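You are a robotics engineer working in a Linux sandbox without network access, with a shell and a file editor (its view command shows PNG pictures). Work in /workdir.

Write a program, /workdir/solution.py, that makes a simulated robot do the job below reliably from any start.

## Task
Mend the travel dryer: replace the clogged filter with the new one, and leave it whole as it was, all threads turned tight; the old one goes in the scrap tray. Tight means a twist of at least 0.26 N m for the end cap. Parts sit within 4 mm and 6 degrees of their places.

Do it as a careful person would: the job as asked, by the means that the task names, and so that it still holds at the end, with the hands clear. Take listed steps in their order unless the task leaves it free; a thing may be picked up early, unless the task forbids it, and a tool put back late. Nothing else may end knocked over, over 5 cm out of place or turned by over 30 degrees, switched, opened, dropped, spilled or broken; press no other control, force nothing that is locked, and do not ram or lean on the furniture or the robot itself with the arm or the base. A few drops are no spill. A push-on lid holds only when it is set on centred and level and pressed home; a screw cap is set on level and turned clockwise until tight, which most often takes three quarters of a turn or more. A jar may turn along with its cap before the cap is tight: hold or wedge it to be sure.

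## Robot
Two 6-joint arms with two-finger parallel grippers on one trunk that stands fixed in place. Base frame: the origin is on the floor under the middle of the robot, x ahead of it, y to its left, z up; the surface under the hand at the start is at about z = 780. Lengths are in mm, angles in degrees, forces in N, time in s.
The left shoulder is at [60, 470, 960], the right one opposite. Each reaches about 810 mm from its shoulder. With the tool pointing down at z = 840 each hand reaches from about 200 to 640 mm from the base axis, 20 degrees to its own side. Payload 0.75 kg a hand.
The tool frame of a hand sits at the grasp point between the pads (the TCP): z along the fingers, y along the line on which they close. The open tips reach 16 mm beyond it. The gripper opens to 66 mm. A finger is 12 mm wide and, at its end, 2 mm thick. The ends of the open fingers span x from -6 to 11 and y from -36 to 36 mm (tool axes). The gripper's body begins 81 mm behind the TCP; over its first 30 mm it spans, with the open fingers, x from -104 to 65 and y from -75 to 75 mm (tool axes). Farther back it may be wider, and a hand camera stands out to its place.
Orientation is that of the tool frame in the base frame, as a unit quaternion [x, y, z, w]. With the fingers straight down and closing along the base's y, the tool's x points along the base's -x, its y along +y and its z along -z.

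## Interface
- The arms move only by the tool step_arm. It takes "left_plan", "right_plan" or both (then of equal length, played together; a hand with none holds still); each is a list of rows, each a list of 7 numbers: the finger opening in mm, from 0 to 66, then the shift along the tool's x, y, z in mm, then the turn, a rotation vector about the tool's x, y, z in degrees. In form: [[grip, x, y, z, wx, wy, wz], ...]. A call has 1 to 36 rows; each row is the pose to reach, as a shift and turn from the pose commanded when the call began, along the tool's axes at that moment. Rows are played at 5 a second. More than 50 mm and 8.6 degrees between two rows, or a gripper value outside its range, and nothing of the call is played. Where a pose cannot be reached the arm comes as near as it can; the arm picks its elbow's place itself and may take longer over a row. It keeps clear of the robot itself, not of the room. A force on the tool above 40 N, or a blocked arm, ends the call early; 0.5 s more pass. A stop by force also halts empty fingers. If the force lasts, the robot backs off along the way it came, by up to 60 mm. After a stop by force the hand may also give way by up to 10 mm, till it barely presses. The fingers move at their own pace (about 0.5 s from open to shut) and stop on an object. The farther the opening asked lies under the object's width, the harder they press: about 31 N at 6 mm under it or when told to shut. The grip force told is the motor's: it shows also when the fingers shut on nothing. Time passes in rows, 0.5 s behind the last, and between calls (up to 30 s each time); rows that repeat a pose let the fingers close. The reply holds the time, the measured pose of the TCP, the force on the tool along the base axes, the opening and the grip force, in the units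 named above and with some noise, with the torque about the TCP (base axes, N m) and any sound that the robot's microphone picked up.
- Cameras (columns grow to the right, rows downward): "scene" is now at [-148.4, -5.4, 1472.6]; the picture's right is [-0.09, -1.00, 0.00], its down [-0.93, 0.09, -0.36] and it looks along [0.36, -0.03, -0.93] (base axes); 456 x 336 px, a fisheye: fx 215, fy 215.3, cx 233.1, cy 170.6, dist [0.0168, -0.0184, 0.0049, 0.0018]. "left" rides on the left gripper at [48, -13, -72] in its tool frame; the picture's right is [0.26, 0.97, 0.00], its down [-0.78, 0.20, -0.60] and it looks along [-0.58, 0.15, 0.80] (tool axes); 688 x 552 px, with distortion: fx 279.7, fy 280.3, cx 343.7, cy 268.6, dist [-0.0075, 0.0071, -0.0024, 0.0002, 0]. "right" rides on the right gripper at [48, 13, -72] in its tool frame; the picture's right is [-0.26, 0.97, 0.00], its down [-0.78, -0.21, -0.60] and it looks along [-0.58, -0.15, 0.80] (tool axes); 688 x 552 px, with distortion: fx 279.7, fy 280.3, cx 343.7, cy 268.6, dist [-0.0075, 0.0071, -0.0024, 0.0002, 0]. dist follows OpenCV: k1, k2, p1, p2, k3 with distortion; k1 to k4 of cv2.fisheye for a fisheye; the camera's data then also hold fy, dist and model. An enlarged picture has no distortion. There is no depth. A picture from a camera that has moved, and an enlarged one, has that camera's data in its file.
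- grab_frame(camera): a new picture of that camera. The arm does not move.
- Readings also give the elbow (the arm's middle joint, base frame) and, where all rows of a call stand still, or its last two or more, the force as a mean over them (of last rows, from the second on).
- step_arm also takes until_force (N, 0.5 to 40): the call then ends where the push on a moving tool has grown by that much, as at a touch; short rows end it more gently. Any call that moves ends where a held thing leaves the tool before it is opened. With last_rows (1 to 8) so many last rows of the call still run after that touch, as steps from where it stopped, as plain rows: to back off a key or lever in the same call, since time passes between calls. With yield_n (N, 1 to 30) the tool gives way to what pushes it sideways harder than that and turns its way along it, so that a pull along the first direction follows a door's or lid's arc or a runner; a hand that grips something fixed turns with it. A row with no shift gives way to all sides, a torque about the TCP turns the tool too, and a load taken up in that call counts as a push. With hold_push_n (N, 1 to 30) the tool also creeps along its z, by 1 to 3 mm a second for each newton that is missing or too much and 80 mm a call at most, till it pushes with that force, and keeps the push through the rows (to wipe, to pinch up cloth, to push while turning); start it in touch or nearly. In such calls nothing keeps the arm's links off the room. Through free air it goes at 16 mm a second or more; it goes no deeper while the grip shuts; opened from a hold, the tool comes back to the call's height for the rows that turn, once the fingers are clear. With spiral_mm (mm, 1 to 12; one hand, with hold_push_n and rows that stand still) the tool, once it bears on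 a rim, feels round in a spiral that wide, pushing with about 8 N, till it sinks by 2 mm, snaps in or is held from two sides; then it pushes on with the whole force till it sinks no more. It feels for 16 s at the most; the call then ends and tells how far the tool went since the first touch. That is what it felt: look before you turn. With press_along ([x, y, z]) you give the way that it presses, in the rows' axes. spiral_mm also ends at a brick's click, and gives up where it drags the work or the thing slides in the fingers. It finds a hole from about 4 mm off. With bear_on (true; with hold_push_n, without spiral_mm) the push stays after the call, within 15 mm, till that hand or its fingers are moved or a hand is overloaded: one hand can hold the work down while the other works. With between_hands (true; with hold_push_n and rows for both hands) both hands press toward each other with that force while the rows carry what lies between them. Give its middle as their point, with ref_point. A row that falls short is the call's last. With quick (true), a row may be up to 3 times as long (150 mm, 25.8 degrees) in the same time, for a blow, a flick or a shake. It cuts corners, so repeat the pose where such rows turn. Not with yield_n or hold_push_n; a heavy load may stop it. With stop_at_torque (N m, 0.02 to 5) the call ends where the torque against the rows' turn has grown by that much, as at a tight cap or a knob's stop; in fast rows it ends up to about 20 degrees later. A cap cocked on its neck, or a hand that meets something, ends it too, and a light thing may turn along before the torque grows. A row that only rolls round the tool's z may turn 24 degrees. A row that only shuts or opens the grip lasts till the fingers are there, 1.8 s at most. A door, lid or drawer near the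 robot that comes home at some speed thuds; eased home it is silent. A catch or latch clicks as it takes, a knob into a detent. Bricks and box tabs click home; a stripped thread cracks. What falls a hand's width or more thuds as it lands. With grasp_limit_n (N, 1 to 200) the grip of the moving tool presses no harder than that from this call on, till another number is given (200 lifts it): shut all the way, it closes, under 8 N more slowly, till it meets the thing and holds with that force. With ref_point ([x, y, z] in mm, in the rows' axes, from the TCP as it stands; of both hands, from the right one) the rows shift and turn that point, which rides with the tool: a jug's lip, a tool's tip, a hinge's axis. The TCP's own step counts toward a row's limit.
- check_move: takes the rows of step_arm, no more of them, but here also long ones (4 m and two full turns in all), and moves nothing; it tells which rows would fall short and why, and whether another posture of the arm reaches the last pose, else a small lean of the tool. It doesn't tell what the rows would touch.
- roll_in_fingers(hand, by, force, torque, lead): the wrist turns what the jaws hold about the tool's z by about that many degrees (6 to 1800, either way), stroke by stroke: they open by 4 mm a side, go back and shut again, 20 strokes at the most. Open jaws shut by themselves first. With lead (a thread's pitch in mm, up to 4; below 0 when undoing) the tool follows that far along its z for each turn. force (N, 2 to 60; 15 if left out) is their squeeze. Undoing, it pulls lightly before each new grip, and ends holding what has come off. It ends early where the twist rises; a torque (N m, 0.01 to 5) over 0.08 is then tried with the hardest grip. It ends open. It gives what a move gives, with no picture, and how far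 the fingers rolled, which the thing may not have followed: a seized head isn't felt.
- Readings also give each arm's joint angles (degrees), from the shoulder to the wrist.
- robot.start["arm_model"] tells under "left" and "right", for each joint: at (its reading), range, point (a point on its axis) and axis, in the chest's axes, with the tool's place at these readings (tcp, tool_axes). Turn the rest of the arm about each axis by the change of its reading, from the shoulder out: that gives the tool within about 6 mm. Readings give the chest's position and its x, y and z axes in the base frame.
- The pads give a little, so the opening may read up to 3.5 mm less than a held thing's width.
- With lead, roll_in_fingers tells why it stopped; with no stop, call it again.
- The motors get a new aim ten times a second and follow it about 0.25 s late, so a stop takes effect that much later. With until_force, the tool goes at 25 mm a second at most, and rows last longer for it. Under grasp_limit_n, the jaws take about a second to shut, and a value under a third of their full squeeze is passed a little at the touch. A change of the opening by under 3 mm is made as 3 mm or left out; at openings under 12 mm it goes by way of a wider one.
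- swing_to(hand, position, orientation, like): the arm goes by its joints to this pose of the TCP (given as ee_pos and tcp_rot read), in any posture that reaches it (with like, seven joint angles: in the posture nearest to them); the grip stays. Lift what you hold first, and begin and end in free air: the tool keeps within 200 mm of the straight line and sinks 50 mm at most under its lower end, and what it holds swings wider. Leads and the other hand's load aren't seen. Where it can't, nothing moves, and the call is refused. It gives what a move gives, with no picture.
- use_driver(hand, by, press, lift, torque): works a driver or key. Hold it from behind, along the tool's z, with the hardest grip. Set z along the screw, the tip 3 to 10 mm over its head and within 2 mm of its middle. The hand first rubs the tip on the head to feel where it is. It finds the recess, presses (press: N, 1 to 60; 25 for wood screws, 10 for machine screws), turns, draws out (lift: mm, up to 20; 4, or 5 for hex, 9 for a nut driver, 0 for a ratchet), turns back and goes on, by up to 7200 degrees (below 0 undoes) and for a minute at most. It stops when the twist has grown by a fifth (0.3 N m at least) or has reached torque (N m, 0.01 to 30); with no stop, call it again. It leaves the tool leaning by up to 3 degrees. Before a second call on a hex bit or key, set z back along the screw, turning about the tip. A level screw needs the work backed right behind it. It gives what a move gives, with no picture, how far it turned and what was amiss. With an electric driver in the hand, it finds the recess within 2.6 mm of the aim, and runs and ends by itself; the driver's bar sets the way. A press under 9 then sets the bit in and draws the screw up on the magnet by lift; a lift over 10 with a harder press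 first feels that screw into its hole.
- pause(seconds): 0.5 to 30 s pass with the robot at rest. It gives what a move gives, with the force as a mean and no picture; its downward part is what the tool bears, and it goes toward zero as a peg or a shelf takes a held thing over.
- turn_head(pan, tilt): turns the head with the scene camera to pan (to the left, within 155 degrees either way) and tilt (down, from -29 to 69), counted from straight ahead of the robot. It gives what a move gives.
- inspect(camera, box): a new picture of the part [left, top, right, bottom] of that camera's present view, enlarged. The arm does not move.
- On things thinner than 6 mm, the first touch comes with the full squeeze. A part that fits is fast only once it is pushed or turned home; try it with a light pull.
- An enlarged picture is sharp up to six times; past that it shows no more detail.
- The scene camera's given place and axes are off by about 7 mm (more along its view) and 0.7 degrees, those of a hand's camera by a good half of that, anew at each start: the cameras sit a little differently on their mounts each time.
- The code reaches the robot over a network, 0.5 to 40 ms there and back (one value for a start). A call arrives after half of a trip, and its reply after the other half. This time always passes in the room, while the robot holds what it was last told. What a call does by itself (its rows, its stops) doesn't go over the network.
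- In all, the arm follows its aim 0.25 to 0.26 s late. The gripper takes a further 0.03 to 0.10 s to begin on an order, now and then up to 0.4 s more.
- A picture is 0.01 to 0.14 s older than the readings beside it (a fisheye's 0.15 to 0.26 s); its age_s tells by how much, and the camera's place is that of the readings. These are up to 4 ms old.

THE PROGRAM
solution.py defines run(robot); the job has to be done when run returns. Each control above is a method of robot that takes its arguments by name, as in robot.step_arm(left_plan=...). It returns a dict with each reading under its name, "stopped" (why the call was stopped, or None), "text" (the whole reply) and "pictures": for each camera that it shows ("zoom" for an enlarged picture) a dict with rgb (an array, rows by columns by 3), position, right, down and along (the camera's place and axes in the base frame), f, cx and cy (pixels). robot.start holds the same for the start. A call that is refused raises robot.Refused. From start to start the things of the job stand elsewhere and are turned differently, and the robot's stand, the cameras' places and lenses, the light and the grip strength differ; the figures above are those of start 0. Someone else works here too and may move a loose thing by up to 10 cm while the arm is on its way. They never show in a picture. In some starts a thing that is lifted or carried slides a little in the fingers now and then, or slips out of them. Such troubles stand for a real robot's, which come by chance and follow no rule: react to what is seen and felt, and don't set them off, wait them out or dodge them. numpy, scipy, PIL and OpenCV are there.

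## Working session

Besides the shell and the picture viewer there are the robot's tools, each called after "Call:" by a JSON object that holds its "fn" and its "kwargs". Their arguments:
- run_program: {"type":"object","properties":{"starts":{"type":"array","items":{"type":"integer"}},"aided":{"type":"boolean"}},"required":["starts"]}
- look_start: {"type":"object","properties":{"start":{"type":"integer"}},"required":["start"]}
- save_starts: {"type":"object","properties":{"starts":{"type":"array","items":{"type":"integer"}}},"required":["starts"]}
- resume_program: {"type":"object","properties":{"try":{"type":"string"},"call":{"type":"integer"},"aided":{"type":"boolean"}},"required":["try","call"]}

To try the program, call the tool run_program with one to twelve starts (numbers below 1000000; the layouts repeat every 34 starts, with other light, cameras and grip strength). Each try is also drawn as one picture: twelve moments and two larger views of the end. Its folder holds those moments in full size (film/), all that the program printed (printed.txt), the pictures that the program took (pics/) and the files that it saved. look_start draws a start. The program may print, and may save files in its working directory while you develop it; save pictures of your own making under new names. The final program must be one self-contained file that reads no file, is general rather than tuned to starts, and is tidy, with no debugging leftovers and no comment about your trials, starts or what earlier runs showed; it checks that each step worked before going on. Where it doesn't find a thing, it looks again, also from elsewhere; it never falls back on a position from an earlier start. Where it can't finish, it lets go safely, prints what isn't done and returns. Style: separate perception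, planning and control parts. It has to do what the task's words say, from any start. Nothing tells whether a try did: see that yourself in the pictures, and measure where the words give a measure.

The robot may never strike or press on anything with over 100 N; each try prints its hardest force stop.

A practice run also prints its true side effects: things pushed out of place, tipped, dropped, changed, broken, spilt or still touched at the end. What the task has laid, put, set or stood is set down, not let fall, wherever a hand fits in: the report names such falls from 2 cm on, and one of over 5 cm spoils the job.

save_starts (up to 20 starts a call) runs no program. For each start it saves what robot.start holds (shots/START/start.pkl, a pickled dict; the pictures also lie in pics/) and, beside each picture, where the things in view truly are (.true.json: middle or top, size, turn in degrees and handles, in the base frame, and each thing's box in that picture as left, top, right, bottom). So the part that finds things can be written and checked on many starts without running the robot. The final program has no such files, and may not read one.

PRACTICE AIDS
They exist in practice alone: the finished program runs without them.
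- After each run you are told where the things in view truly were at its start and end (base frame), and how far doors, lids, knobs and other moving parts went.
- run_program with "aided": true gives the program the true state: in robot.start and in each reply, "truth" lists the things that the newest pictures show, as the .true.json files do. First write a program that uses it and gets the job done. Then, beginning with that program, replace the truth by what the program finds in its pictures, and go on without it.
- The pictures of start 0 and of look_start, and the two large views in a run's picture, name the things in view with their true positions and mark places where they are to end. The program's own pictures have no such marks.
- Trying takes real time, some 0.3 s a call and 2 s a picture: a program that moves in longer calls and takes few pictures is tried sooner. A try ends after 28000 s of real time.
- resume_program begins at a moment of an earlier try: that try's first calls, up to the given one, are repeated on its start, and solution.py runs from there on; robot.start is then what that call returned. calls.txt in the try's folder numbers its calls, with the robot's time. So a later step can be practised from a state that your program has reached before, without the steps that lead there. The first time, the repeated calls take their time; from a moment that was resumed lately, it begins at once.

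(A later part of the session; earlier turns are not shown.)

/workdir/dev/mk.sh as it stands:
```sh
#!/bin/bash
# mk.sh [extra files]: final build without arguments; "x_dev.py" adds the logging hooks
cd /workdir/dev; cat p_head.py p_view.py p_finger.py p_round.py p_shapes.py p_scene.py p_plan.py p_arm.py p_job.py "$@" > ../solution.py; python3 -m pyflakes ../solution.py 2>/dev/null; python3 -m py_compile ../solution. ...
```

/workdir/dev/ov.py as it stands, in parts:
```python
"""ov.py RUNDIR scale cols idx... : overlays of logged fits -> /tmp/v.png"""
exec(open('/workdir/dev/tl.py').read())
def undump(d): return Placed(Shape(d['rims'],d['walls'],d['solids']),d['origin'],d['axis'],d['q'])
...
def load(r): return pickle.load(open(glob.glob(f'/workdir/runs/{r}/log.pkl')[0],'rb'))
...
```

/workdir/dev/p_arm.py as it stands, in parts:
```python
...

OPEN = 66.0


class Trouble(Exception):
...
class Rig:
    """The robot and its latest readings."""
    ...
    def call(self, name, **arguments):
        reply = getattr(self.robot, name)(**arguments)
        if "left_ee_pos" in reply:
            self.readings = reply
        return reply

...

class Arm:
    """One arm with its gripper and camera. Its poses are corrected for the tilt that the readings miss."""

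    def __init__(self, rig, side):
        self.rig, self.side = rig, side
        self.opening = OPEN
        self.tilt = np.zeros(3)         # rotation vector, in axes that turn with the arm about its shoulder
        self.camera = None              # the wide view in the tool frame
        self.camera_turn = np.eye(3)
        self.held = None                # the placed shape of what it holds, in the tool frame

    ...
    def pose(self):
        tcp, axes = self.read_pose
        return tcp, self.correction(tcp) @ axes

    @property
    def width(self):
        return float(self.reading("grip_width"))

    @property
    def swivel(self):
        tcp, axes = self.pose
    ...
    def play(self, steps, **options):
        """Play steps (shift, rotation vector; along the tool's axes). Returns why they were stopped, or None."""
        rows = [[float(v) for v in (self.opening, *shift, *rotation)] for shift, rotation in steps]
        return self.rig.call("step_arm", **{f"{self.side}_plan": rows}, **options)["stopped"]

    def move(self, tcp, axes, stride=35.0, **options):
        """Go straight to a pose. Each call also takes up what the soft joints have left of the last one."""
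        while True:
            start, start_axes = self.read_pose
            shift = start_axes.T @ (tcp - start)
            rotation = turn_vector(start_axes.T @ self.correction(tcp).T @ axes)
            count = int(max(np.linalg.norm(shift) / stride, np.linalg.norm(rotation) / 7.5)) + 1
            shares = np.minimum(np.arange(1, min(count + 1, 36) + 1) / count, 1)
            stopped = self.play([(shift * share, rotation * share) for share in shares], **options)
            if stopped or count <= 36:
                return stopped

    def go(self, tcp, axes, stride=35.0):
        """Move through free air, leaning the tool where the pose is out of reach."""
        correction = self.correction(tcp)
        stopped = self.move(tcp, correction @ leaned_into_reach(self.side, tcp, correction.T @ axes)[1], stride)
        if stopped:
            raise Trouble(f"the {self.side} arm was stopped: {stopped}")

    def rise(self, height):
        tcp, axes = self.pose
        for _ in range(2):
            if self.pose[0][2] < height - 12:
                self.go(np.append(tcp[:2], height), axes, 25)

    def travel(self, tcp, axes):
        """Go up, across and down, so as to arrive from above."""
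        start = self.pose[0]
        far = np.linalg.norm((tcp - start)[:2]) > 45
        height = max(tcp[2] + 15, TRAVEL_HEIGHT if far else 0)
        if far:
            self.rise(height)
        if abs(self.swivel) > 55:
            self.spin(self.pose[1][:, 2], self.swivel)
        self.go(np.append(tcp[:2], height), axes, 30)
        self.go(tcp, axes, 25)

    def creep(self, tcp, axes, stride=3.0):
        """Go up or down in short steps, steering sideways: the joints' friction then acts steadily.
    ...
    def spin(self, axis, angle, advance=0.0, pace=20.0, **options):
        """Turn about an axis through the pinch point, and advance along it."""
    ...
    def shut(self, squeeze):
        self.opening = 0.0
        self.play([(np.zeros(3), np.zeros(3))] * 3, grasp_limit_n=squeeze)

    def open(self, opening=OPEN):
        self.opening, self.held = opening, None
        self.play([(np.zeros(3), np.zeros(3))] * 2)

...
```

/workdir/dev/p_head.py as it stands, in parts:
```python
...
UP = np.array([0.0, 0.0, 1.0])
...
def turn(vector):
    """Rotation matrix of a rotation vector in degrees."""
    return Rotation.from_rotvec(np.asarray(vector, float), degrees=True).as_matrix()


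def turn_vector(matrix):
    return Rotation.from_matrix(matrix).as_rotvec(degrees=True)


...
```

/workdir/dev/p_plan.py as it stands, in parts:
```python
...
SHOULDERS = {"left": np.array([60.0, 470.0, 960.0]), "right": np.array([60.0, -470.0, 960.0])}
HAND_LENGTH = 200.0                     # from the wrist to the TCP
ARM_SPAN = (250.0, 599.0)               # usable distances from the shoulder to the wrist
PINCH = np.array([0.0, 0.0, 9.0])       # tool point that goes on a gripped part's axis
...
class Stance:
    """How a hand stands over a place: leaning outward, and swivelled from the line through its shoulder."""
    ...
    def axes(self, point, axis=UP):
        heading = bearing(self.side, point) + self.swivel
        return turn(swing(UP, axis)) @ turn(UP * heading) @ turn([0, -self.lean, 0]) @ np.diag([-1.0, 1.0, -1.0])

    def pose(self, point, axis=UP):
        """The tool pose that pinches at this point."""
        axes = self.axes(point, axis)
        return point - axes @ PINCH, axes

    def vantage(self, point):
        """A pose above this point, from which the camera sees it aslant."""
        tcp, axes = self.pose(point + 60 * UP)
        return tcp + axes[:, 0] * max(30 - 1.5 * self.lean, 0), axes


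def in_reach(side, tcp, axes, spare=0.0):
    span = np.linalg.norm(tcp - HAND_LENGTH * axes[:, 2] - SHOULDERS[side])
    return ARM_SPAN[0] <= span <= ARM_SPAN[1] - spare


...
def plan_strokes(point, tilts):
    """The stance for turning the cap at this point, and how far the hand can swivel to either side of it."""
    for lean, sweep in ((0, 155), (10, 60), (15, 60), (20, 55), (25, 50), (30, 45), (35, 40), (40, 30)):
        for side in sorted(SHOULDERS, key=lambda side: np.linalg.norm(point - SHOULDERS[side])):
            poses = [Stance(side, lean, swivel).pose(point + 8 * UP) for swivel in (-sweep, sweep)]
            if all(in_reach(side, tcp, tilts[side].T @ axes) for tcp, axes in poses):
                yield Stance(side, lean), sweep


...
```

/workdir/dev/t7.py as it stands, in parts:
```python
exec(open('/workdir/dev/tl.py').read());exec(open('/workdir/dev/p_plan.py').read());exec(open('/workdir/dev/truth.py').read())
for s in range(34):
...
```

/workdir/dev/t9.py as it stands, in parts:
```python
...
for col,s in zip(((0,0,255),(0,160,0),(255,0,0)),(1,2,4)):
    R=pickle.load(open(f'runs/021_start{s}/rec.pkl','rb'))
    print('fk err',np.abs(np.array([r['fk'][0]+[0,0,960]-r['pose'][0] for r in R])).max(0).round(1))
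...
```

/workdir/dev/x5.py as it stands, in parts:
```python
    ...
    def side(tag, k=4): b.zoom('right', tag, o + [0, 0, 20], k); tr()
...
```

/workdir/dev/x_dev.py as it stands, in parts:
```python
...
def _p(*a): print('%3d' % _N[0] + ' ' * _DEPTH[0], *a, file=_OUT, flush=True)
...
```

View /tmp/v.png

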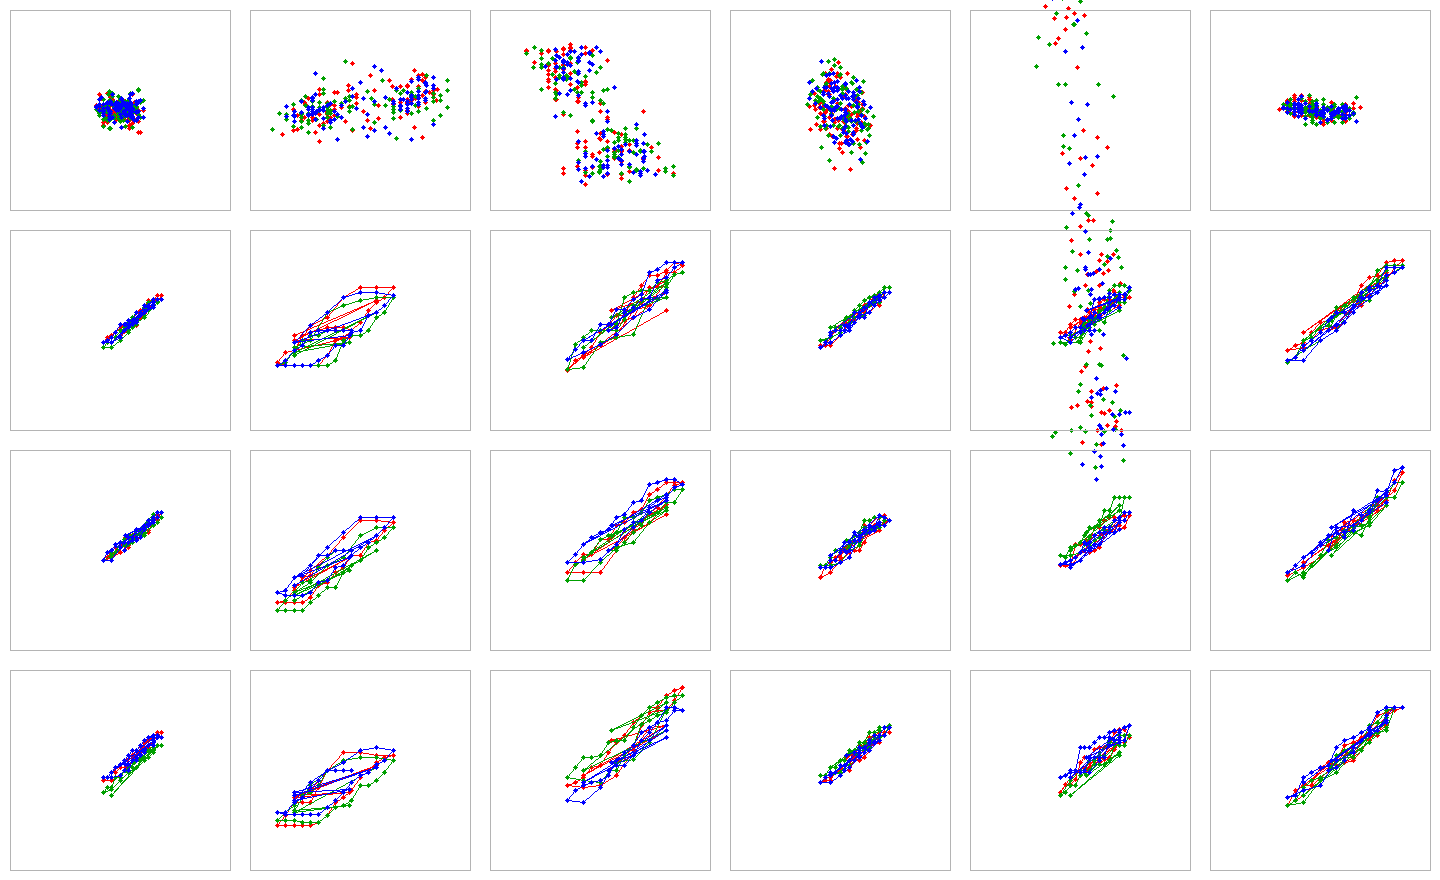

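```bash
cd /workdir
cd dev; python3 - <<'E'
s=open('p_plan.py').read()
s=s.replace('''HAND_LENGTH = 200.0                     # from the wrist to the TCP
ARM_SPAN = (250.0, 599.0) ''','''UPPER_ARM, FOREARM, HAND_LENGTH = 306.0, 300.0, 200.0
ARM_SPAN = (250.0, 596.0) ''')
s=s.replace('''def in_reach(side, tcp, axes, spare=0.0):
    span = np.linalg.norm(tcp - HAND_LENGTH * axes[:, 2] - SHOULDERS[side])
    return ARM_SPAN[0] <= span <= ARM_SPAN[1] - spare
''','''def wrist_offset(side, tcp, axes):
    return tcp - HAND_LENGTH * axes[:, 2] - SHOULDERS[side]


def main_joints(offset):
    """Heading, shoulder and elbow angles that put the wrist at this offset from the shoulder."""
    elbow = np.arccos(np.clip((offset @ offset - UPPER_ARM ** 2 - FOREARM ** 2) / (2 * UPPER_ARM * FOREARM), -1, 1))
    shoulder = (np.arctan2(np.hypot(*offset[:2]), offset[2])
                - np.arctan2(FOREARM * np.sin(elbow), UPPER_ARM + FOREARM * np.cos(elbow)))
    return np.degrees([np.arctan2(offset[1], offset[0]), shoulder, elbow])


def wrist_at(joints):
    heading, shoulder, elbow = np.radians(joints)
    out = UPPER_ARM * np.sin(shoulder) + FOREARM * np.sin(shoulder + elbow)
    return np.array([out * np.cos(heading), out * np.sin(heading),
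                     UPPER_ARM * np.cos(shoulder) + FOREARM * np.cos(shoulder + elbow)])


def in_reach(side, tcp, axes, spare=0.0):
    return ARM_SPAN[0] <= np.linalg.norm(wrist_offset(side, tcp, axes)) <= ARM_SPAN[1] - spare
''')
s=s.replace("if all(in_reach(side, tcp, tilts[side].T @ axes) for tcp, axes in poses):","if all(in_reach(side, tcp, tilts[side].T @ axes, 10) for tcp, axes in poses):")
s=s.replace("((0, 155), (10, 60), (15, 60), (20, 55), (25, 50), (30, 45), (35, 40), (40, 30))","((0, 155), (12, 60), (16, 60), (20, 55), (25, 50), (30, 45), (35, 40), (40, 30))")
s=s.replace('''"""The stance for turning the cap at this point, and how far the hand can swivel to either side of it."""''','''"""Stances for turning the cap at this point, best first, with how far the hand can swivel to either side."""''')
open('p_plan.py','w').write(s)

s=open('p_arm.py').read()
s=s.replace('''class Arm:
''','''class Slack:
    """Friction holds each main joint until its aim leads it by a certain angle. This keeps track of that lead."""

    HASTE = 6.0                         # how many times faster than the joint's motion the lead is built up

    def __init__(self):
        self.lead = np.zeros(3)

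    def follow(self, change, wrist):
        limit = np.array([0.1, 0.0015 * np.hypot(*wrist[:2]), 0.35])
        self.lead = np.clip(self.lead + change, -limit, limit)

    def allowances(self, wrists):
        """What to add to a path of the wrist, after its first point, to make the wrist follow it."""
        joints, before, extras = [main_joints(wrist) for wrist in wrists], self.lead, []
        for wrist, last, aim in zip(wrists[1:], joints, joints[1:]):
            self.follow(self.HASTE * (aim - last), wrist)
            extras.append(wrist_at(aim + self.lead - before) - wrist_at(aim))
        return extras


class Arm:
''')
s=s.replace('''        self.opening = OPEN
        self.tilt''','''        self.opening = OPEN
        self.slack = Slack()
        self.tilt''')
s=s.replace('''        rows = [[float(v) for v in (self.opening, *shift, *rotation)] for shift, rotation in steps]
        return self.rig.call("step_arm", **{f"{self.side}_plan": rows}, **options)["stopped"]
''','''        tcp, axes = self.read_pose
        wrists = [wrist_offset(self.side, tcp + axes @ shift, axes @ turn(rotation)) for shift, rotation in [STILL] + steps]
        rows = [[float(v) for v in (self.opening, *(shift + axes.T @ extra), *rotation)]
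                for (shift, rotation), extra in zip(steps, self.slack.allowances(wrists))]
        stopped = self.rig.call("step_arm", **{f"{self.side}_plan": rows}, **options)["stopped"]
        if not stopped and np.linalg.norm(wrists[-1] - wrists[0]) < 12:
            self.slack.follow(main_joints(wrists[-1]) - main_joints(wrist_offset(self.side, *self.read_pose)), wrists[-1])
        return stopped
''')
s=s.replace("OPEN = 66.0\n","OPEN = 66.0\nSTILL = np.zeros(3), np.zeros(3)\n")
s=s.replace("[(np.zeros(3), np.zeros(3))] *","[STILL] *")
s=s.replace("stride=35.0","stride=28.0").replace("axes, 30)","axes)").replace("axes, 25)","axes)")
open('p_arm.py','w').write(s)
E
cat > y6.py <<'E'
def _run(robot):
    rig = Rig(robot); o = Arm(rig, 'right'); o.travel(np.array([290, -400, 1060.]), Stance('right', -10).axes([290, -400, 1060.]))
    a = Arm(rig, 'left'); rng = np.random.default_rng(0)
    for haste in (0, 6):
        Slack.HASTE = haste
        for reach, z, lean, sweep in ((470, 965, 0, 155), (540, 965, 0, 155), (574, 965, 16, 60), (330, 860, 20, 0)):
            p = SHOULDERS['left'] * [1, 1, 0] + turn(UP * -28) @ [reach, 0, z - 9]; st = Stance('left', lean); out = []
            for rep in range(2):
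                a.travel(*st.vantage(p)); out.append(a.pose[0] - st.vantage(p)[0]); n = _N[0]
                q = p + rng.uniform(-3, 3, 3); a.go(*st.pose(q + 36 * UP)); a.creep(*st.pose(q + 22 * UP)); out.append(a.pose[0] - st.pose(q + 22 * UP)[0])
                q = q + rng.uniform(-2, 2, 3); a.creep(*st.pose(q)); out.append(a.pose[0] - st.pose(q)[0]); out.append(_N[0] - n)
            for ang in ((-sweep, 2 * sweep, -2 * sweep, sweep) if sweep else ()):
                a.spin(UP, ang, 0.5); t, R = a.pose; q = q + .5 * UP; out.append(t + R @ PINCH - q)
            _p('RES', haste, reach, *out)
E
./mk.sh x_dev.py y6.py
```

```text
(no output)
```

Call:
{"fn": "run_program", "kwargs": {"starts": [4], "aided": true}}

```text
start 4: the program ran to its end; ended at 276 s after 218 calls; force stops 0; side effects: none; picture: runs/022_start4/film.png
truly, at the start (base frame, mm): dryer stand middle [379.0, -30.0, 838.0], turned -82.0 degrees; cordless travel dryer middle [382.0, -50.0, 872.0], turned -82.0 degrees; new filter middle [369.0, 134.0, 799.0], turned -86.0 degrees; mesh cover middle [374.0, 10.0, 932.0], turned -82.0 degrees; end cap middle [374.0, 10.0, 952.0], turned -82.0 degrees; scrap tray top [387.0, -311.0, 784.0], turned -93.0 degrees; filter board middle [369.0, 134.0, 784.0], turned -86.0 degrees; scrap tray middle [387.0, -311.0, 793.0], turned -93.0 degrees; dryer leaflet middle [674.0, -112.0, 913.0], turned -93.0 degrees
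truly, at the end (base frame, mm): dryer stand middle [379.0, -30.0, 838.0], turned -82.0 degrees; cordless travel dryer middle [382.0, -50.0, 872.0], turned -82.0 degrees; new filter middle [369.0, 134.0, 799.0], turned -86.0 degrees; mesh cover middle [374.0, 10.0, 932.0], turned -82.0 degrees; end cap middle [374.0, 10.0, 952.0], turned -82.0 degrees; scrap tray top [387.0, -311.0, 784.0], turned -93.0 degrees; filter board middle [369.0, 134.0, 784.0], turned -86.0 degrees; sideboard top drawer middle [442.0, 353.0, 640.0], slid to 0.0 (shut 0.0, open 400.0); scrap tray middle [387.0, -311.0, 793.0], turned -93.0 degrees; hairbrush middle [613.0, 386.0, 796.0], turned 9.0 degrees; hairbrush middle [624.0, 240.0, 796.0], turned 1.0 degrees; hair clump middle [685.0, 398.0, 816.0]; hair clump middle [696.0, 242.0, 814.0]; sideboard middle drawer middle [438.0, 353.0, 446.0], slid to 0.0 (shut 0.0, open 400.0); tail comb middle [295.0, -670.0, 759.0], turned -82.0 degrees
truly, parts that move: sideboard top drawer slides from 0 (shut) to 400 (open) mm: 0 at the start, 0 to 0 on the way, 0 at the end; sideboard middle drawer slides from 0 (shut) to 400 (open) mm: 0 at the start, 0 to 0 on the way, 0 at the end
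```

```bash
cd /workdir; grep 'RES\|!\|Err' runs/022_start4/dev.txt | sed 's/  */ /g'
```

```text
 34 RES 0 470 [ 3.3 -1.8 5.4] [-0.3 -1.4 -1.4] [-0.2 -0.4 -1.2] 9 [ 1.6 -1.5 5.5] [ 0.6 0.2 -0.7] [ 0.8 0.2 -0.1] 14 [ 0.2 1. -4.2] [-0.1 1.2 -5.2] [-0.5 1.5 -5.7] [-0.4 1.5 -6.1]
 58 RES 0 540 [ 1.6 -0.7 -2.6] [ 1. -0.4 -4.2] [ 0.3 -0.1 -0.1] 8 [-0.5 0.1 1.8] [-0.5 -0.1 -5.9] [-0.8 0.1 0.4] 8 [-0.9 0.2 1. ] [-1.6 0.6 1.6] [-0.9 0.3 4. ] [-0.7 0.4 3.9]
 89 RES 0 574 [ 1. -1. 2.5] [ 0.2 0.8 -3.3] [-0.2 0.6 0.3] 11 [ 0.4 -2.1 0.5] [ 0.1 1.2 -1.4] [-0. 0.1 -0.9] 12 [-1.2 0.7 -2.4] [-0.4 2.5 -2.5] [-1.3 0.4 -3.1] [ -0.1 2. -15.5]
114 RES 0 330 [ 0.5 -0.7 5.2] [ 0.3 1. -1.1] [-0.8 0.2 0.3] 10 [ 4.3 -1.5 8.5] [-0.6 -0.5 -0.1] [-0.2 -0.3 0.5] 10
141 RES 6 470 [-1.2 0.6 0.5] [ 1.2 -0.6 0.4] [ 2.3 -2.1 -0.4] 9 [ 2.1 -1.4 2.5] [-0.1 0. 0.8] [ 2.2 -1.8 -0.1] 9 [ 2.7 -0.7 -0.5] [ 2. -0.7 -0. ] [ 2.2 -0.2 -0.1] [ 0.5 0.5 -0.1]
169 RES 6 540 [-2.6 2.1 -0.9] [ 0.9 -0.8 0.4] [-2.9 2.7 -2.7] 8 [ 1.1 -1.1 0.5] [ 2.4 -1.5 0.5] [-1.9 1. -1.6] 12 [-3.4 1.7 -1.3] [-3.2 1.9 -0.2] [-3. 1.4 0.5] [-2.3 1.8 1.1]
196 RES 6 574 [ 2.8 -1.5 3.3] [-2.6 1. -3.8] [-2.6 0.6 -4. ] 10 [-3.3 0.9 -3.2] [-3.4 1.9 -0.3] [-0.4 0.9 -3. ] 9 [ 2.2 -1.7 -3.1] [ 3.3 -1.4 -2.8] [ 1.8 -1.6 -2.8] [-1.7 0.8 -5.2]
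218 RES 6 330 [ 2.5 -3.2 2.5] [-0.6 -1.3 -0. ] [ 0.2 0.1 -2.5] 8 [ 5. -1.1 4. ] [-0.4 0. -0.5] [-0.7 0.6 -1.8] 9
```

```bash
cd /workdir/dev; cat > y7.py <<'E'
def _run(robot):
    rig = Rig(robot); o = Arm(rig, 'right'); o.travel(np.array([290, -400, 1060.]), Stance('right', -10).axes([290, -400, 1060.]))
    a = Arm(rig, 'left'); rng = np.random.default_rng(0); rec = []
    call = rig.call
    def c(name, **kw):
        before = a.read_pose; r = call(name, **kw); rec.append(dict(before=before, rows=kw['left_plan'], after=a.read_pose, q=[v for k, v in r.items() if k.startswith('left_joint')][0], tag=tag)); return r
    rig.call = c
    for haste in (0, 6):
        Slack.HASTE = haste
        for reach, z, lean in ((470, 965, 0), (540, 965, 0), (500, 945, 20), (330, 860, 20)):
            p = SHOULDERS['left'] * [1, 1, 0] + turn(UP * -28) @ [reach, 0, z - 9]; st = Stance('left', lean); tag = (haste, reach)
            a.travel(*st.pose(p + 60 * UP))
            for rep in range(3):
                q = p + rng.uniform(-3, 3, 3); a.go(*st.pose(q + 40 * UP)); a.creep(*st.pose(q + 22 * UP))
                q = q + rng.uniform(-2, 2, 3); a.creep(*st.pose(q)); a.creep(*st.pose(q + 10 * UP))
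    pickle.dump(rec, open('rec.pkl', 'wb'))
E
./mk.sh x_dev.py y7.py
cat > t10.py <<'E'
exec(open('/workdir/dev/tl.py').read());exec(open('/workdir/dev/p_plan.py').read())
R=pickle.load(open(sys.argv[1]+'/rec.pkl','rb'))
def J4(t,A):
    j=main_joints(wrist_offset('left',t,A)); h=np.radians(j[0]); z=A[:,2]
    g=np.degrees(np.arctan2(z[0]*np.cos(h)+z[1]*np.sin(h),z[2]))%360
    return np.r_[j,g-j[1]-j[2]]
t,A=R[0]['before']; t=t+[0,0,10]; C=[];M=[]
for r in R:
    row=np.array(r['rows'][-1]); t=t+A@row[1:4]; A=A@turn(row[4:]); C.append(J4(t,A)); M.append(J4(*r['after']))
C=np.array(C);M=np.array(M);tags=[r['tag'] for r in R]
T=sorted(set(tags)); im=np.full((len(T)*130,4*380,3),255,np.uint8)
for i,g in enumerate(T):
    k=[n for n,x in enumerate(tags) if x==g][2:]
    for j in range(4):
        lead=C[k,j]-M[k,j]; lead-=np.median(lead); d=np.r_[0,np.diff(M[k,j])]
        x=j*380+10+np.arange(len(k))*360//len(k); y=(i*130+65-lead*50).astype(int)
        for v in (-1,0,1): cv2.line(im,(j*380+10,i*130+65-50*v),(j*380+370,i*130+65-50*v),(220,)*3)
        cv2.polylines(im,[np.c_[x,y].astype(np.int32)],False,(150,)*3)
        for a,b,e in zip(x,y,d): cv2.circle(im,(int(a),int(b)),3,(0,0,255) if e>.06 else (255,0,0) if e<-.06 else (0,0,0),-1)
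    cv2.putText(im,str(g),(5,i*130+12),0,.4,(0,0,0))
cv2.imwrite('/tmp/v.png',im)
E
```

```text
(no output)
```

Call:
{"fn": "run_program", "kwargs": {"starts": [4], "aided": true}}

```text
start 4: the program ran to its end; ended at 431 s after 443 calls; force stops 0; side effects: none; picture: runs/023_start4/film.png
truly, at the start (base frame, mm): dryer stand middle [379.0, -30.0, 838.0], turned -82.0 degrees; cordless travel dryer middle [382.0, -50.0, 872.0], turned -82.0 degrees; new filter middle [369.0, 134.0, 799.0], turned -86.0 degrees; mesh cover middle [374.0, 10.0, 932.0], turned -82.0 degrees; end cap middle [374.0, 10.0, 952.0], turned -82.0 degrees; scrap tray top [387.0, -311.0, 784.0], turned -93.0 degrees; filter board middle [369.0, 134.0, 784.0], turned -86.0 degrees; scrap tray middle [387.0, -311.0, 793.0], turned -93.0 degrees; dryer leaflet middle [674.0, -112.0, 913.0], turned -93.0 degrees
truly, at the end (base frame, mm): dryer stand middle [379.0, -30.0, 838.0], turned -82.0 degrees; cordless travel dryer middle [382.0, -50.0, 872.0], turned -82.0 degrees; new filter middle [369.0, 134.0, 799.0], turned -86.0 degrees; mesh cover middle [374.0, 10.0, 932.0], turned -82.0 degrees; end cap middle [374.0, 10.0, 952.0], turned -82.0 degrees; scrap tray top [387.0, -311.0, 784.0], turned -93.0 degrees; filter board middle [369.0, 134.0, 784.0], turned -86.0 degrees; sideboard top drawer middle [442.0, 353.0, 640.0], slid to 0.0 (shut 0.0, open 400.0); hairbrush middle [613.0, 386.0, 796.0], turned 9.0 degrees; scrap tray middle [387.0, -311.0, 793.0], turned -93.0 degrees; hairbrush middle [624.0, 240.0, 796.0], turned 1.0 degrees; hair clump middle [685.0, 398.0, 816.0]; hair clump middle [696.0, 242.0, 814.0]; tail comb middle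 [295.0, -670.0, 759.0], turned -82.0 degrees; sideboard middle drawer middle [438.0, 353.0, 446.0], slid to 0.0 (shut 0.0, open 400.0)
truly, parts that move: sideboard top drawer slides from 0 (shut) to 400 (open) mm: 0 at the start, 0 to 0 on the way, 0 at the end; sideboard middle drawer slides from 0 (shut) to 400 (open) mm: 0 at the start, 0 to 0 on the way, 0 at the end
```

```bash
cd /workdir; python3 dev/t10.py runs/023_start4
```

```text
(no output)
```

View /tmp/v.png

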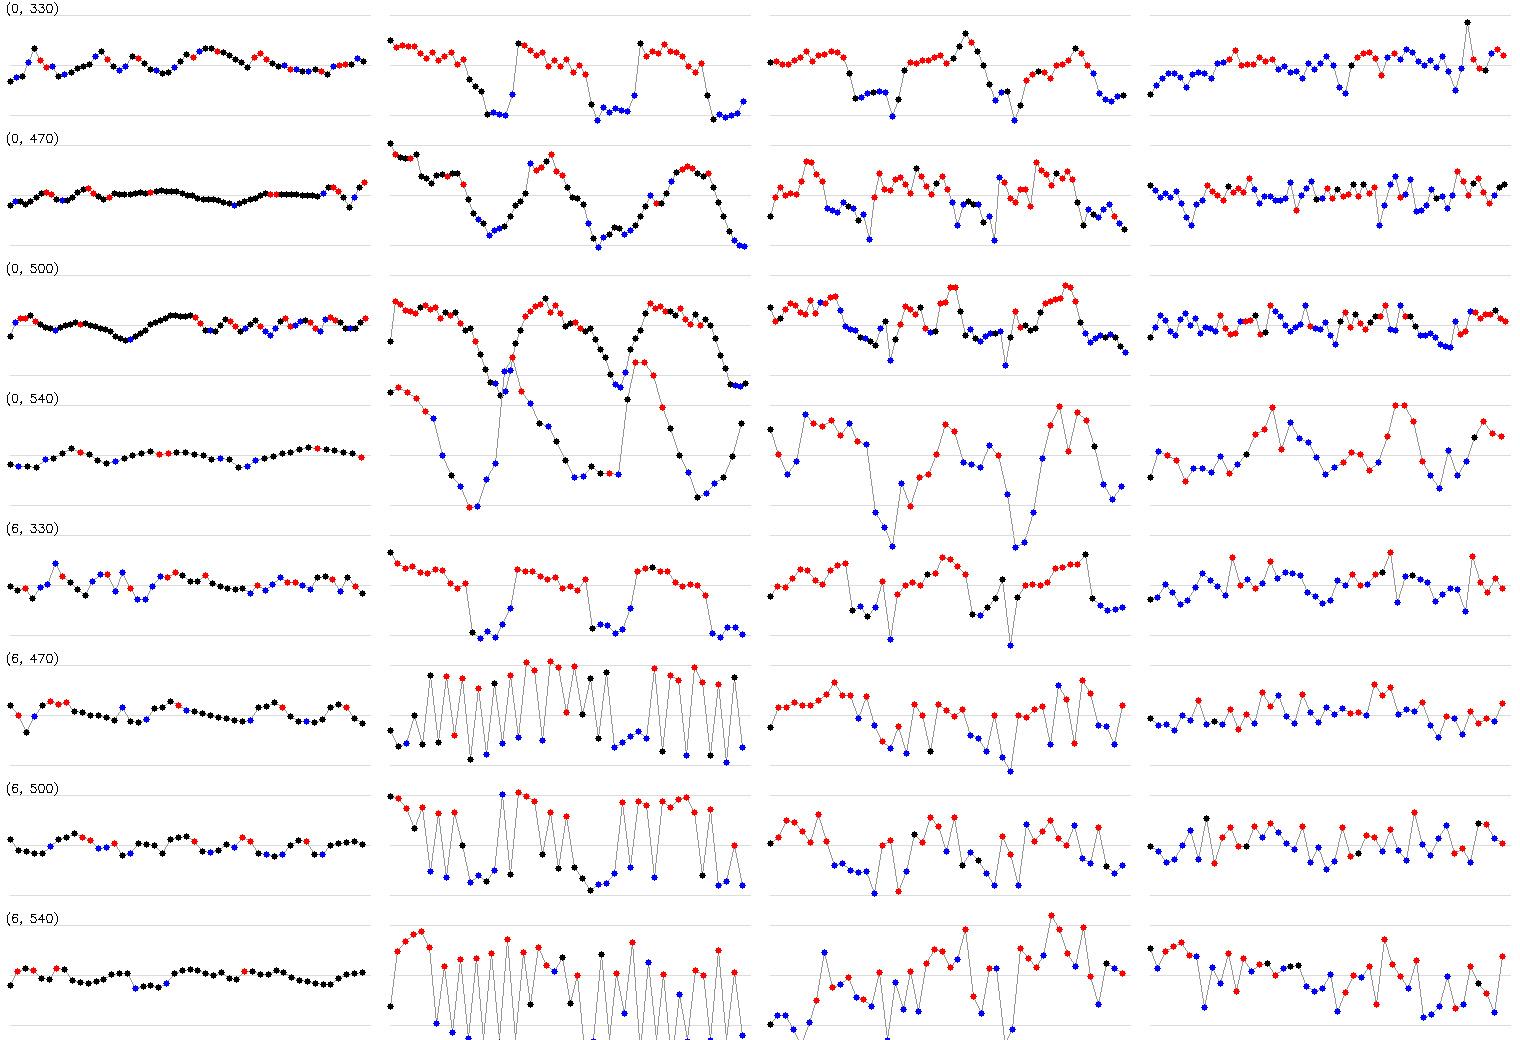

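```bash
cd /workdir/dev; cat > y8.py <<'E'
def _run(robot):
    rig = Rig(robot); o = Arm(rig, 'right'); o.travel(np.array([290, -400, 1060.]), Stance('right', -10).axes([290, -400, 1060.]))
    a = Arm(rig, 'left'); rng = np.random.default_rng(0)
    def creep(tcp, axes, g, go, rows, stride=3.0):
        way = np.sign(tcp[2] - a.pose[0][2]); n = 0
        while n < 30:
            here, ha = a.pose; left = way * (tcp[2] - here[2])
            if left < .8: break
            step = min(left + .3, stride if left < 12 else 2 * stride); t = np.append(here[:2] + g * (tcp - here)[:2], here[2] + way * step)
            a.move(t, turn(go * turn_vector(axes @ ha.T)) @ ha, np.linalg.norm(t - here) / (rows - .5)); n += 1
        e = a.pose[0] - tcp; return np.hypot(*e[:2]), way * e[2], np.linalg.norm(turn_vector(axes @ a.pose[1].T)), n
    for haste, g, go, rows in ((0, 1, .5, 1), (0, .5, .25, 1), (6, .4, .2, 1), (3, .6, .3, 1), (3, .6, .3, 3), (6, .5, .2, 3), (1.5, .7, .3, 2)):
        Slack.HASTE = haste; out = []
        for reach, z, lean in ((470, 965, 0), (540, 965, 0), (560, 945, 20)):
            p = SHOULDERS['left'] * [1, 1, 0] + turn(UP * -28) @ [reach, 0, z - 9]; st = Stance('left', lean); E = []
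            for rep in range(3):
                a.go(*st.vantage(p))
                q = p + rng.uniform(-3, 3, 3); a.go(*st.pose(q + 40 * UP)); E.append(creep(*st.pose(q + 22 * UP), g, go, rows))
                q = q + rng.uniform(-2, 2, 3); E.append(creep(*st.pose(q), g, go, rows))
            E = np.array(E); out += ['|', np.sqrt((E ** 2).mean(0)), E[:, :2].max(0)]
        _p('RES', haste, g, rows, *out)
E
./mk.sh x_dev.py y8.py
```

```text
(no output)
```

Call:
{"fn": "run_program", "kwargs": {"starts": [1], "aided": true}}

```text
start 1: the program ran to its end; ended at 778 s after 729 calls; force stops 0; side effects: none; picture: runs/024_start1/film.png
truly, at the start (base frame, mm): dryer stand middle [402.0, -8.0, 838.0], turned -52.0 degrees; cordless travel dryer middle [414.0, -24.0, 872.0], turned -52.0 degrees; new filter middle [357.0, 182.0, 799.0], turned -52.0 degrees; mesh cover middle [377.0, 23.0, 932.0], turned -52.0 degrees; end cap middle [377.0, 23.0, 952.0], turned -52.0 degrees; scrap tray top [365.0, -202.0, 784.0], turned -79.0 degrees; filter board middle [357.0, 182.0, 784.0], turned -52.0 degrees; scrap tray middle [365.0, -202.0, 793.0], turned -79.0 degrees
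truly, at the end (base frame, mm): dryer stand middle [402.0, -8.0, 838.0], turned -52.0 degrees; cordless travel dryer middle [414.0, -24.0, 872.0], turned -52.0 degrees; new filter middle [357.0, 182.0, 799.0], turned -52.0 degrees; mesh cover middle [377.0, 23.0, 932.0], turned -52.0 degrees; end cap middle [377.0, 23.0, 952.0], turned -52.0 degrees; scrap tray top [365.0, -202.0, 784.0], turned -79.0 degrees; hairbrush middle [624.0, 290.0, 796.0], turned 1.0 degrees; hair clump middle [696.0, 292.0, 814.0]; filter board middle [357.0, 182.0, 784.0], turned -52.0 degrees; hairbrush middle [613.0, 436.0, 796.0], turned 9.0 degrees; hair clump middle [685.0, 448.0, 816.0]; dryer leaflet middle [704.0, -53.0, 913.0], turned -82.0 degrees; scrap tray middle [365.0, -202.0, 793.0], turned -79.0 degrees; sideboard top drawer middle [442.0, 402.0, 640.0], slid to 0.0 (shut 0.0, open 400.0); tail comb middle [295.0, -620.0, 759.0], turned -82.0 degrees
truly, parts that move: sideboard top drawer slides from 0 (shut) to 400 (open) mm: 0 at the start, 0 to 0 on the way, 0 at the end
```

```bash
cd /workdir; grep 'RES\|!\|Err' runs/024_start1/dev.txt | sed 's/  */ /g'
```

```text
125 RES 0 1 1 | [0.7 1.4 0.2 5.9] [1.5 3. ] | [0.6 1.2 0.7 5.1] [0.9 2.4] | [0.8 0.7 0.3 7.3] [1.4 1.1]
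261 RES 0 0.5 1 | [0.7 0.9 0.3 6.3] [1.2 1.2] | [0.9 1.6 0.5 5.5] [1.6 2.6] | [0.9 0.7 0.4 8.7] [1.5 1.5]
352 RES 6 0.4 1 | [1.1 1.7 0.6 4.7] [1.7 3.6] | [1.8 4.6 1.3 3.6] [2.8 7.3] | [1.6 2.1 0.7 4. ] [2.2 3.1]
444 RES 3 0.6 1 | [0.7 1.8 0.4 4.2] [1.2 3.3] | [1.7 3.9 0.8 4.1] [3.2 5.3] | [0.9 1.9 0.7 4.2] [1.4 4.2]
538 RES 3 0.6 3 | [1.1 1.3 0.6 4.5] [1.5 2.3] | [1.3 2. 0.9 3.9] [2.3 2.8] | [1. 1.9 0.5 4.4] [1.5 3. ]
632 RES 6 0.5 3 | [0.8 1.3 0.6 4.5] [1.4 3. ] | [1.7 2.2 1.6 3.7] [2.7 4.3] | [1.3 2.3 0.8 4.6] [2.5 2.9]
729 RES 1.5 0.7 2 | [0.6 1.7 0.5 4.1] [0.9 3.9] | [0.8 3.4 0.6 4.4] [1.3 6.4] | [0.9 2.2 0.5 4.9] [1.5 4.3]
```

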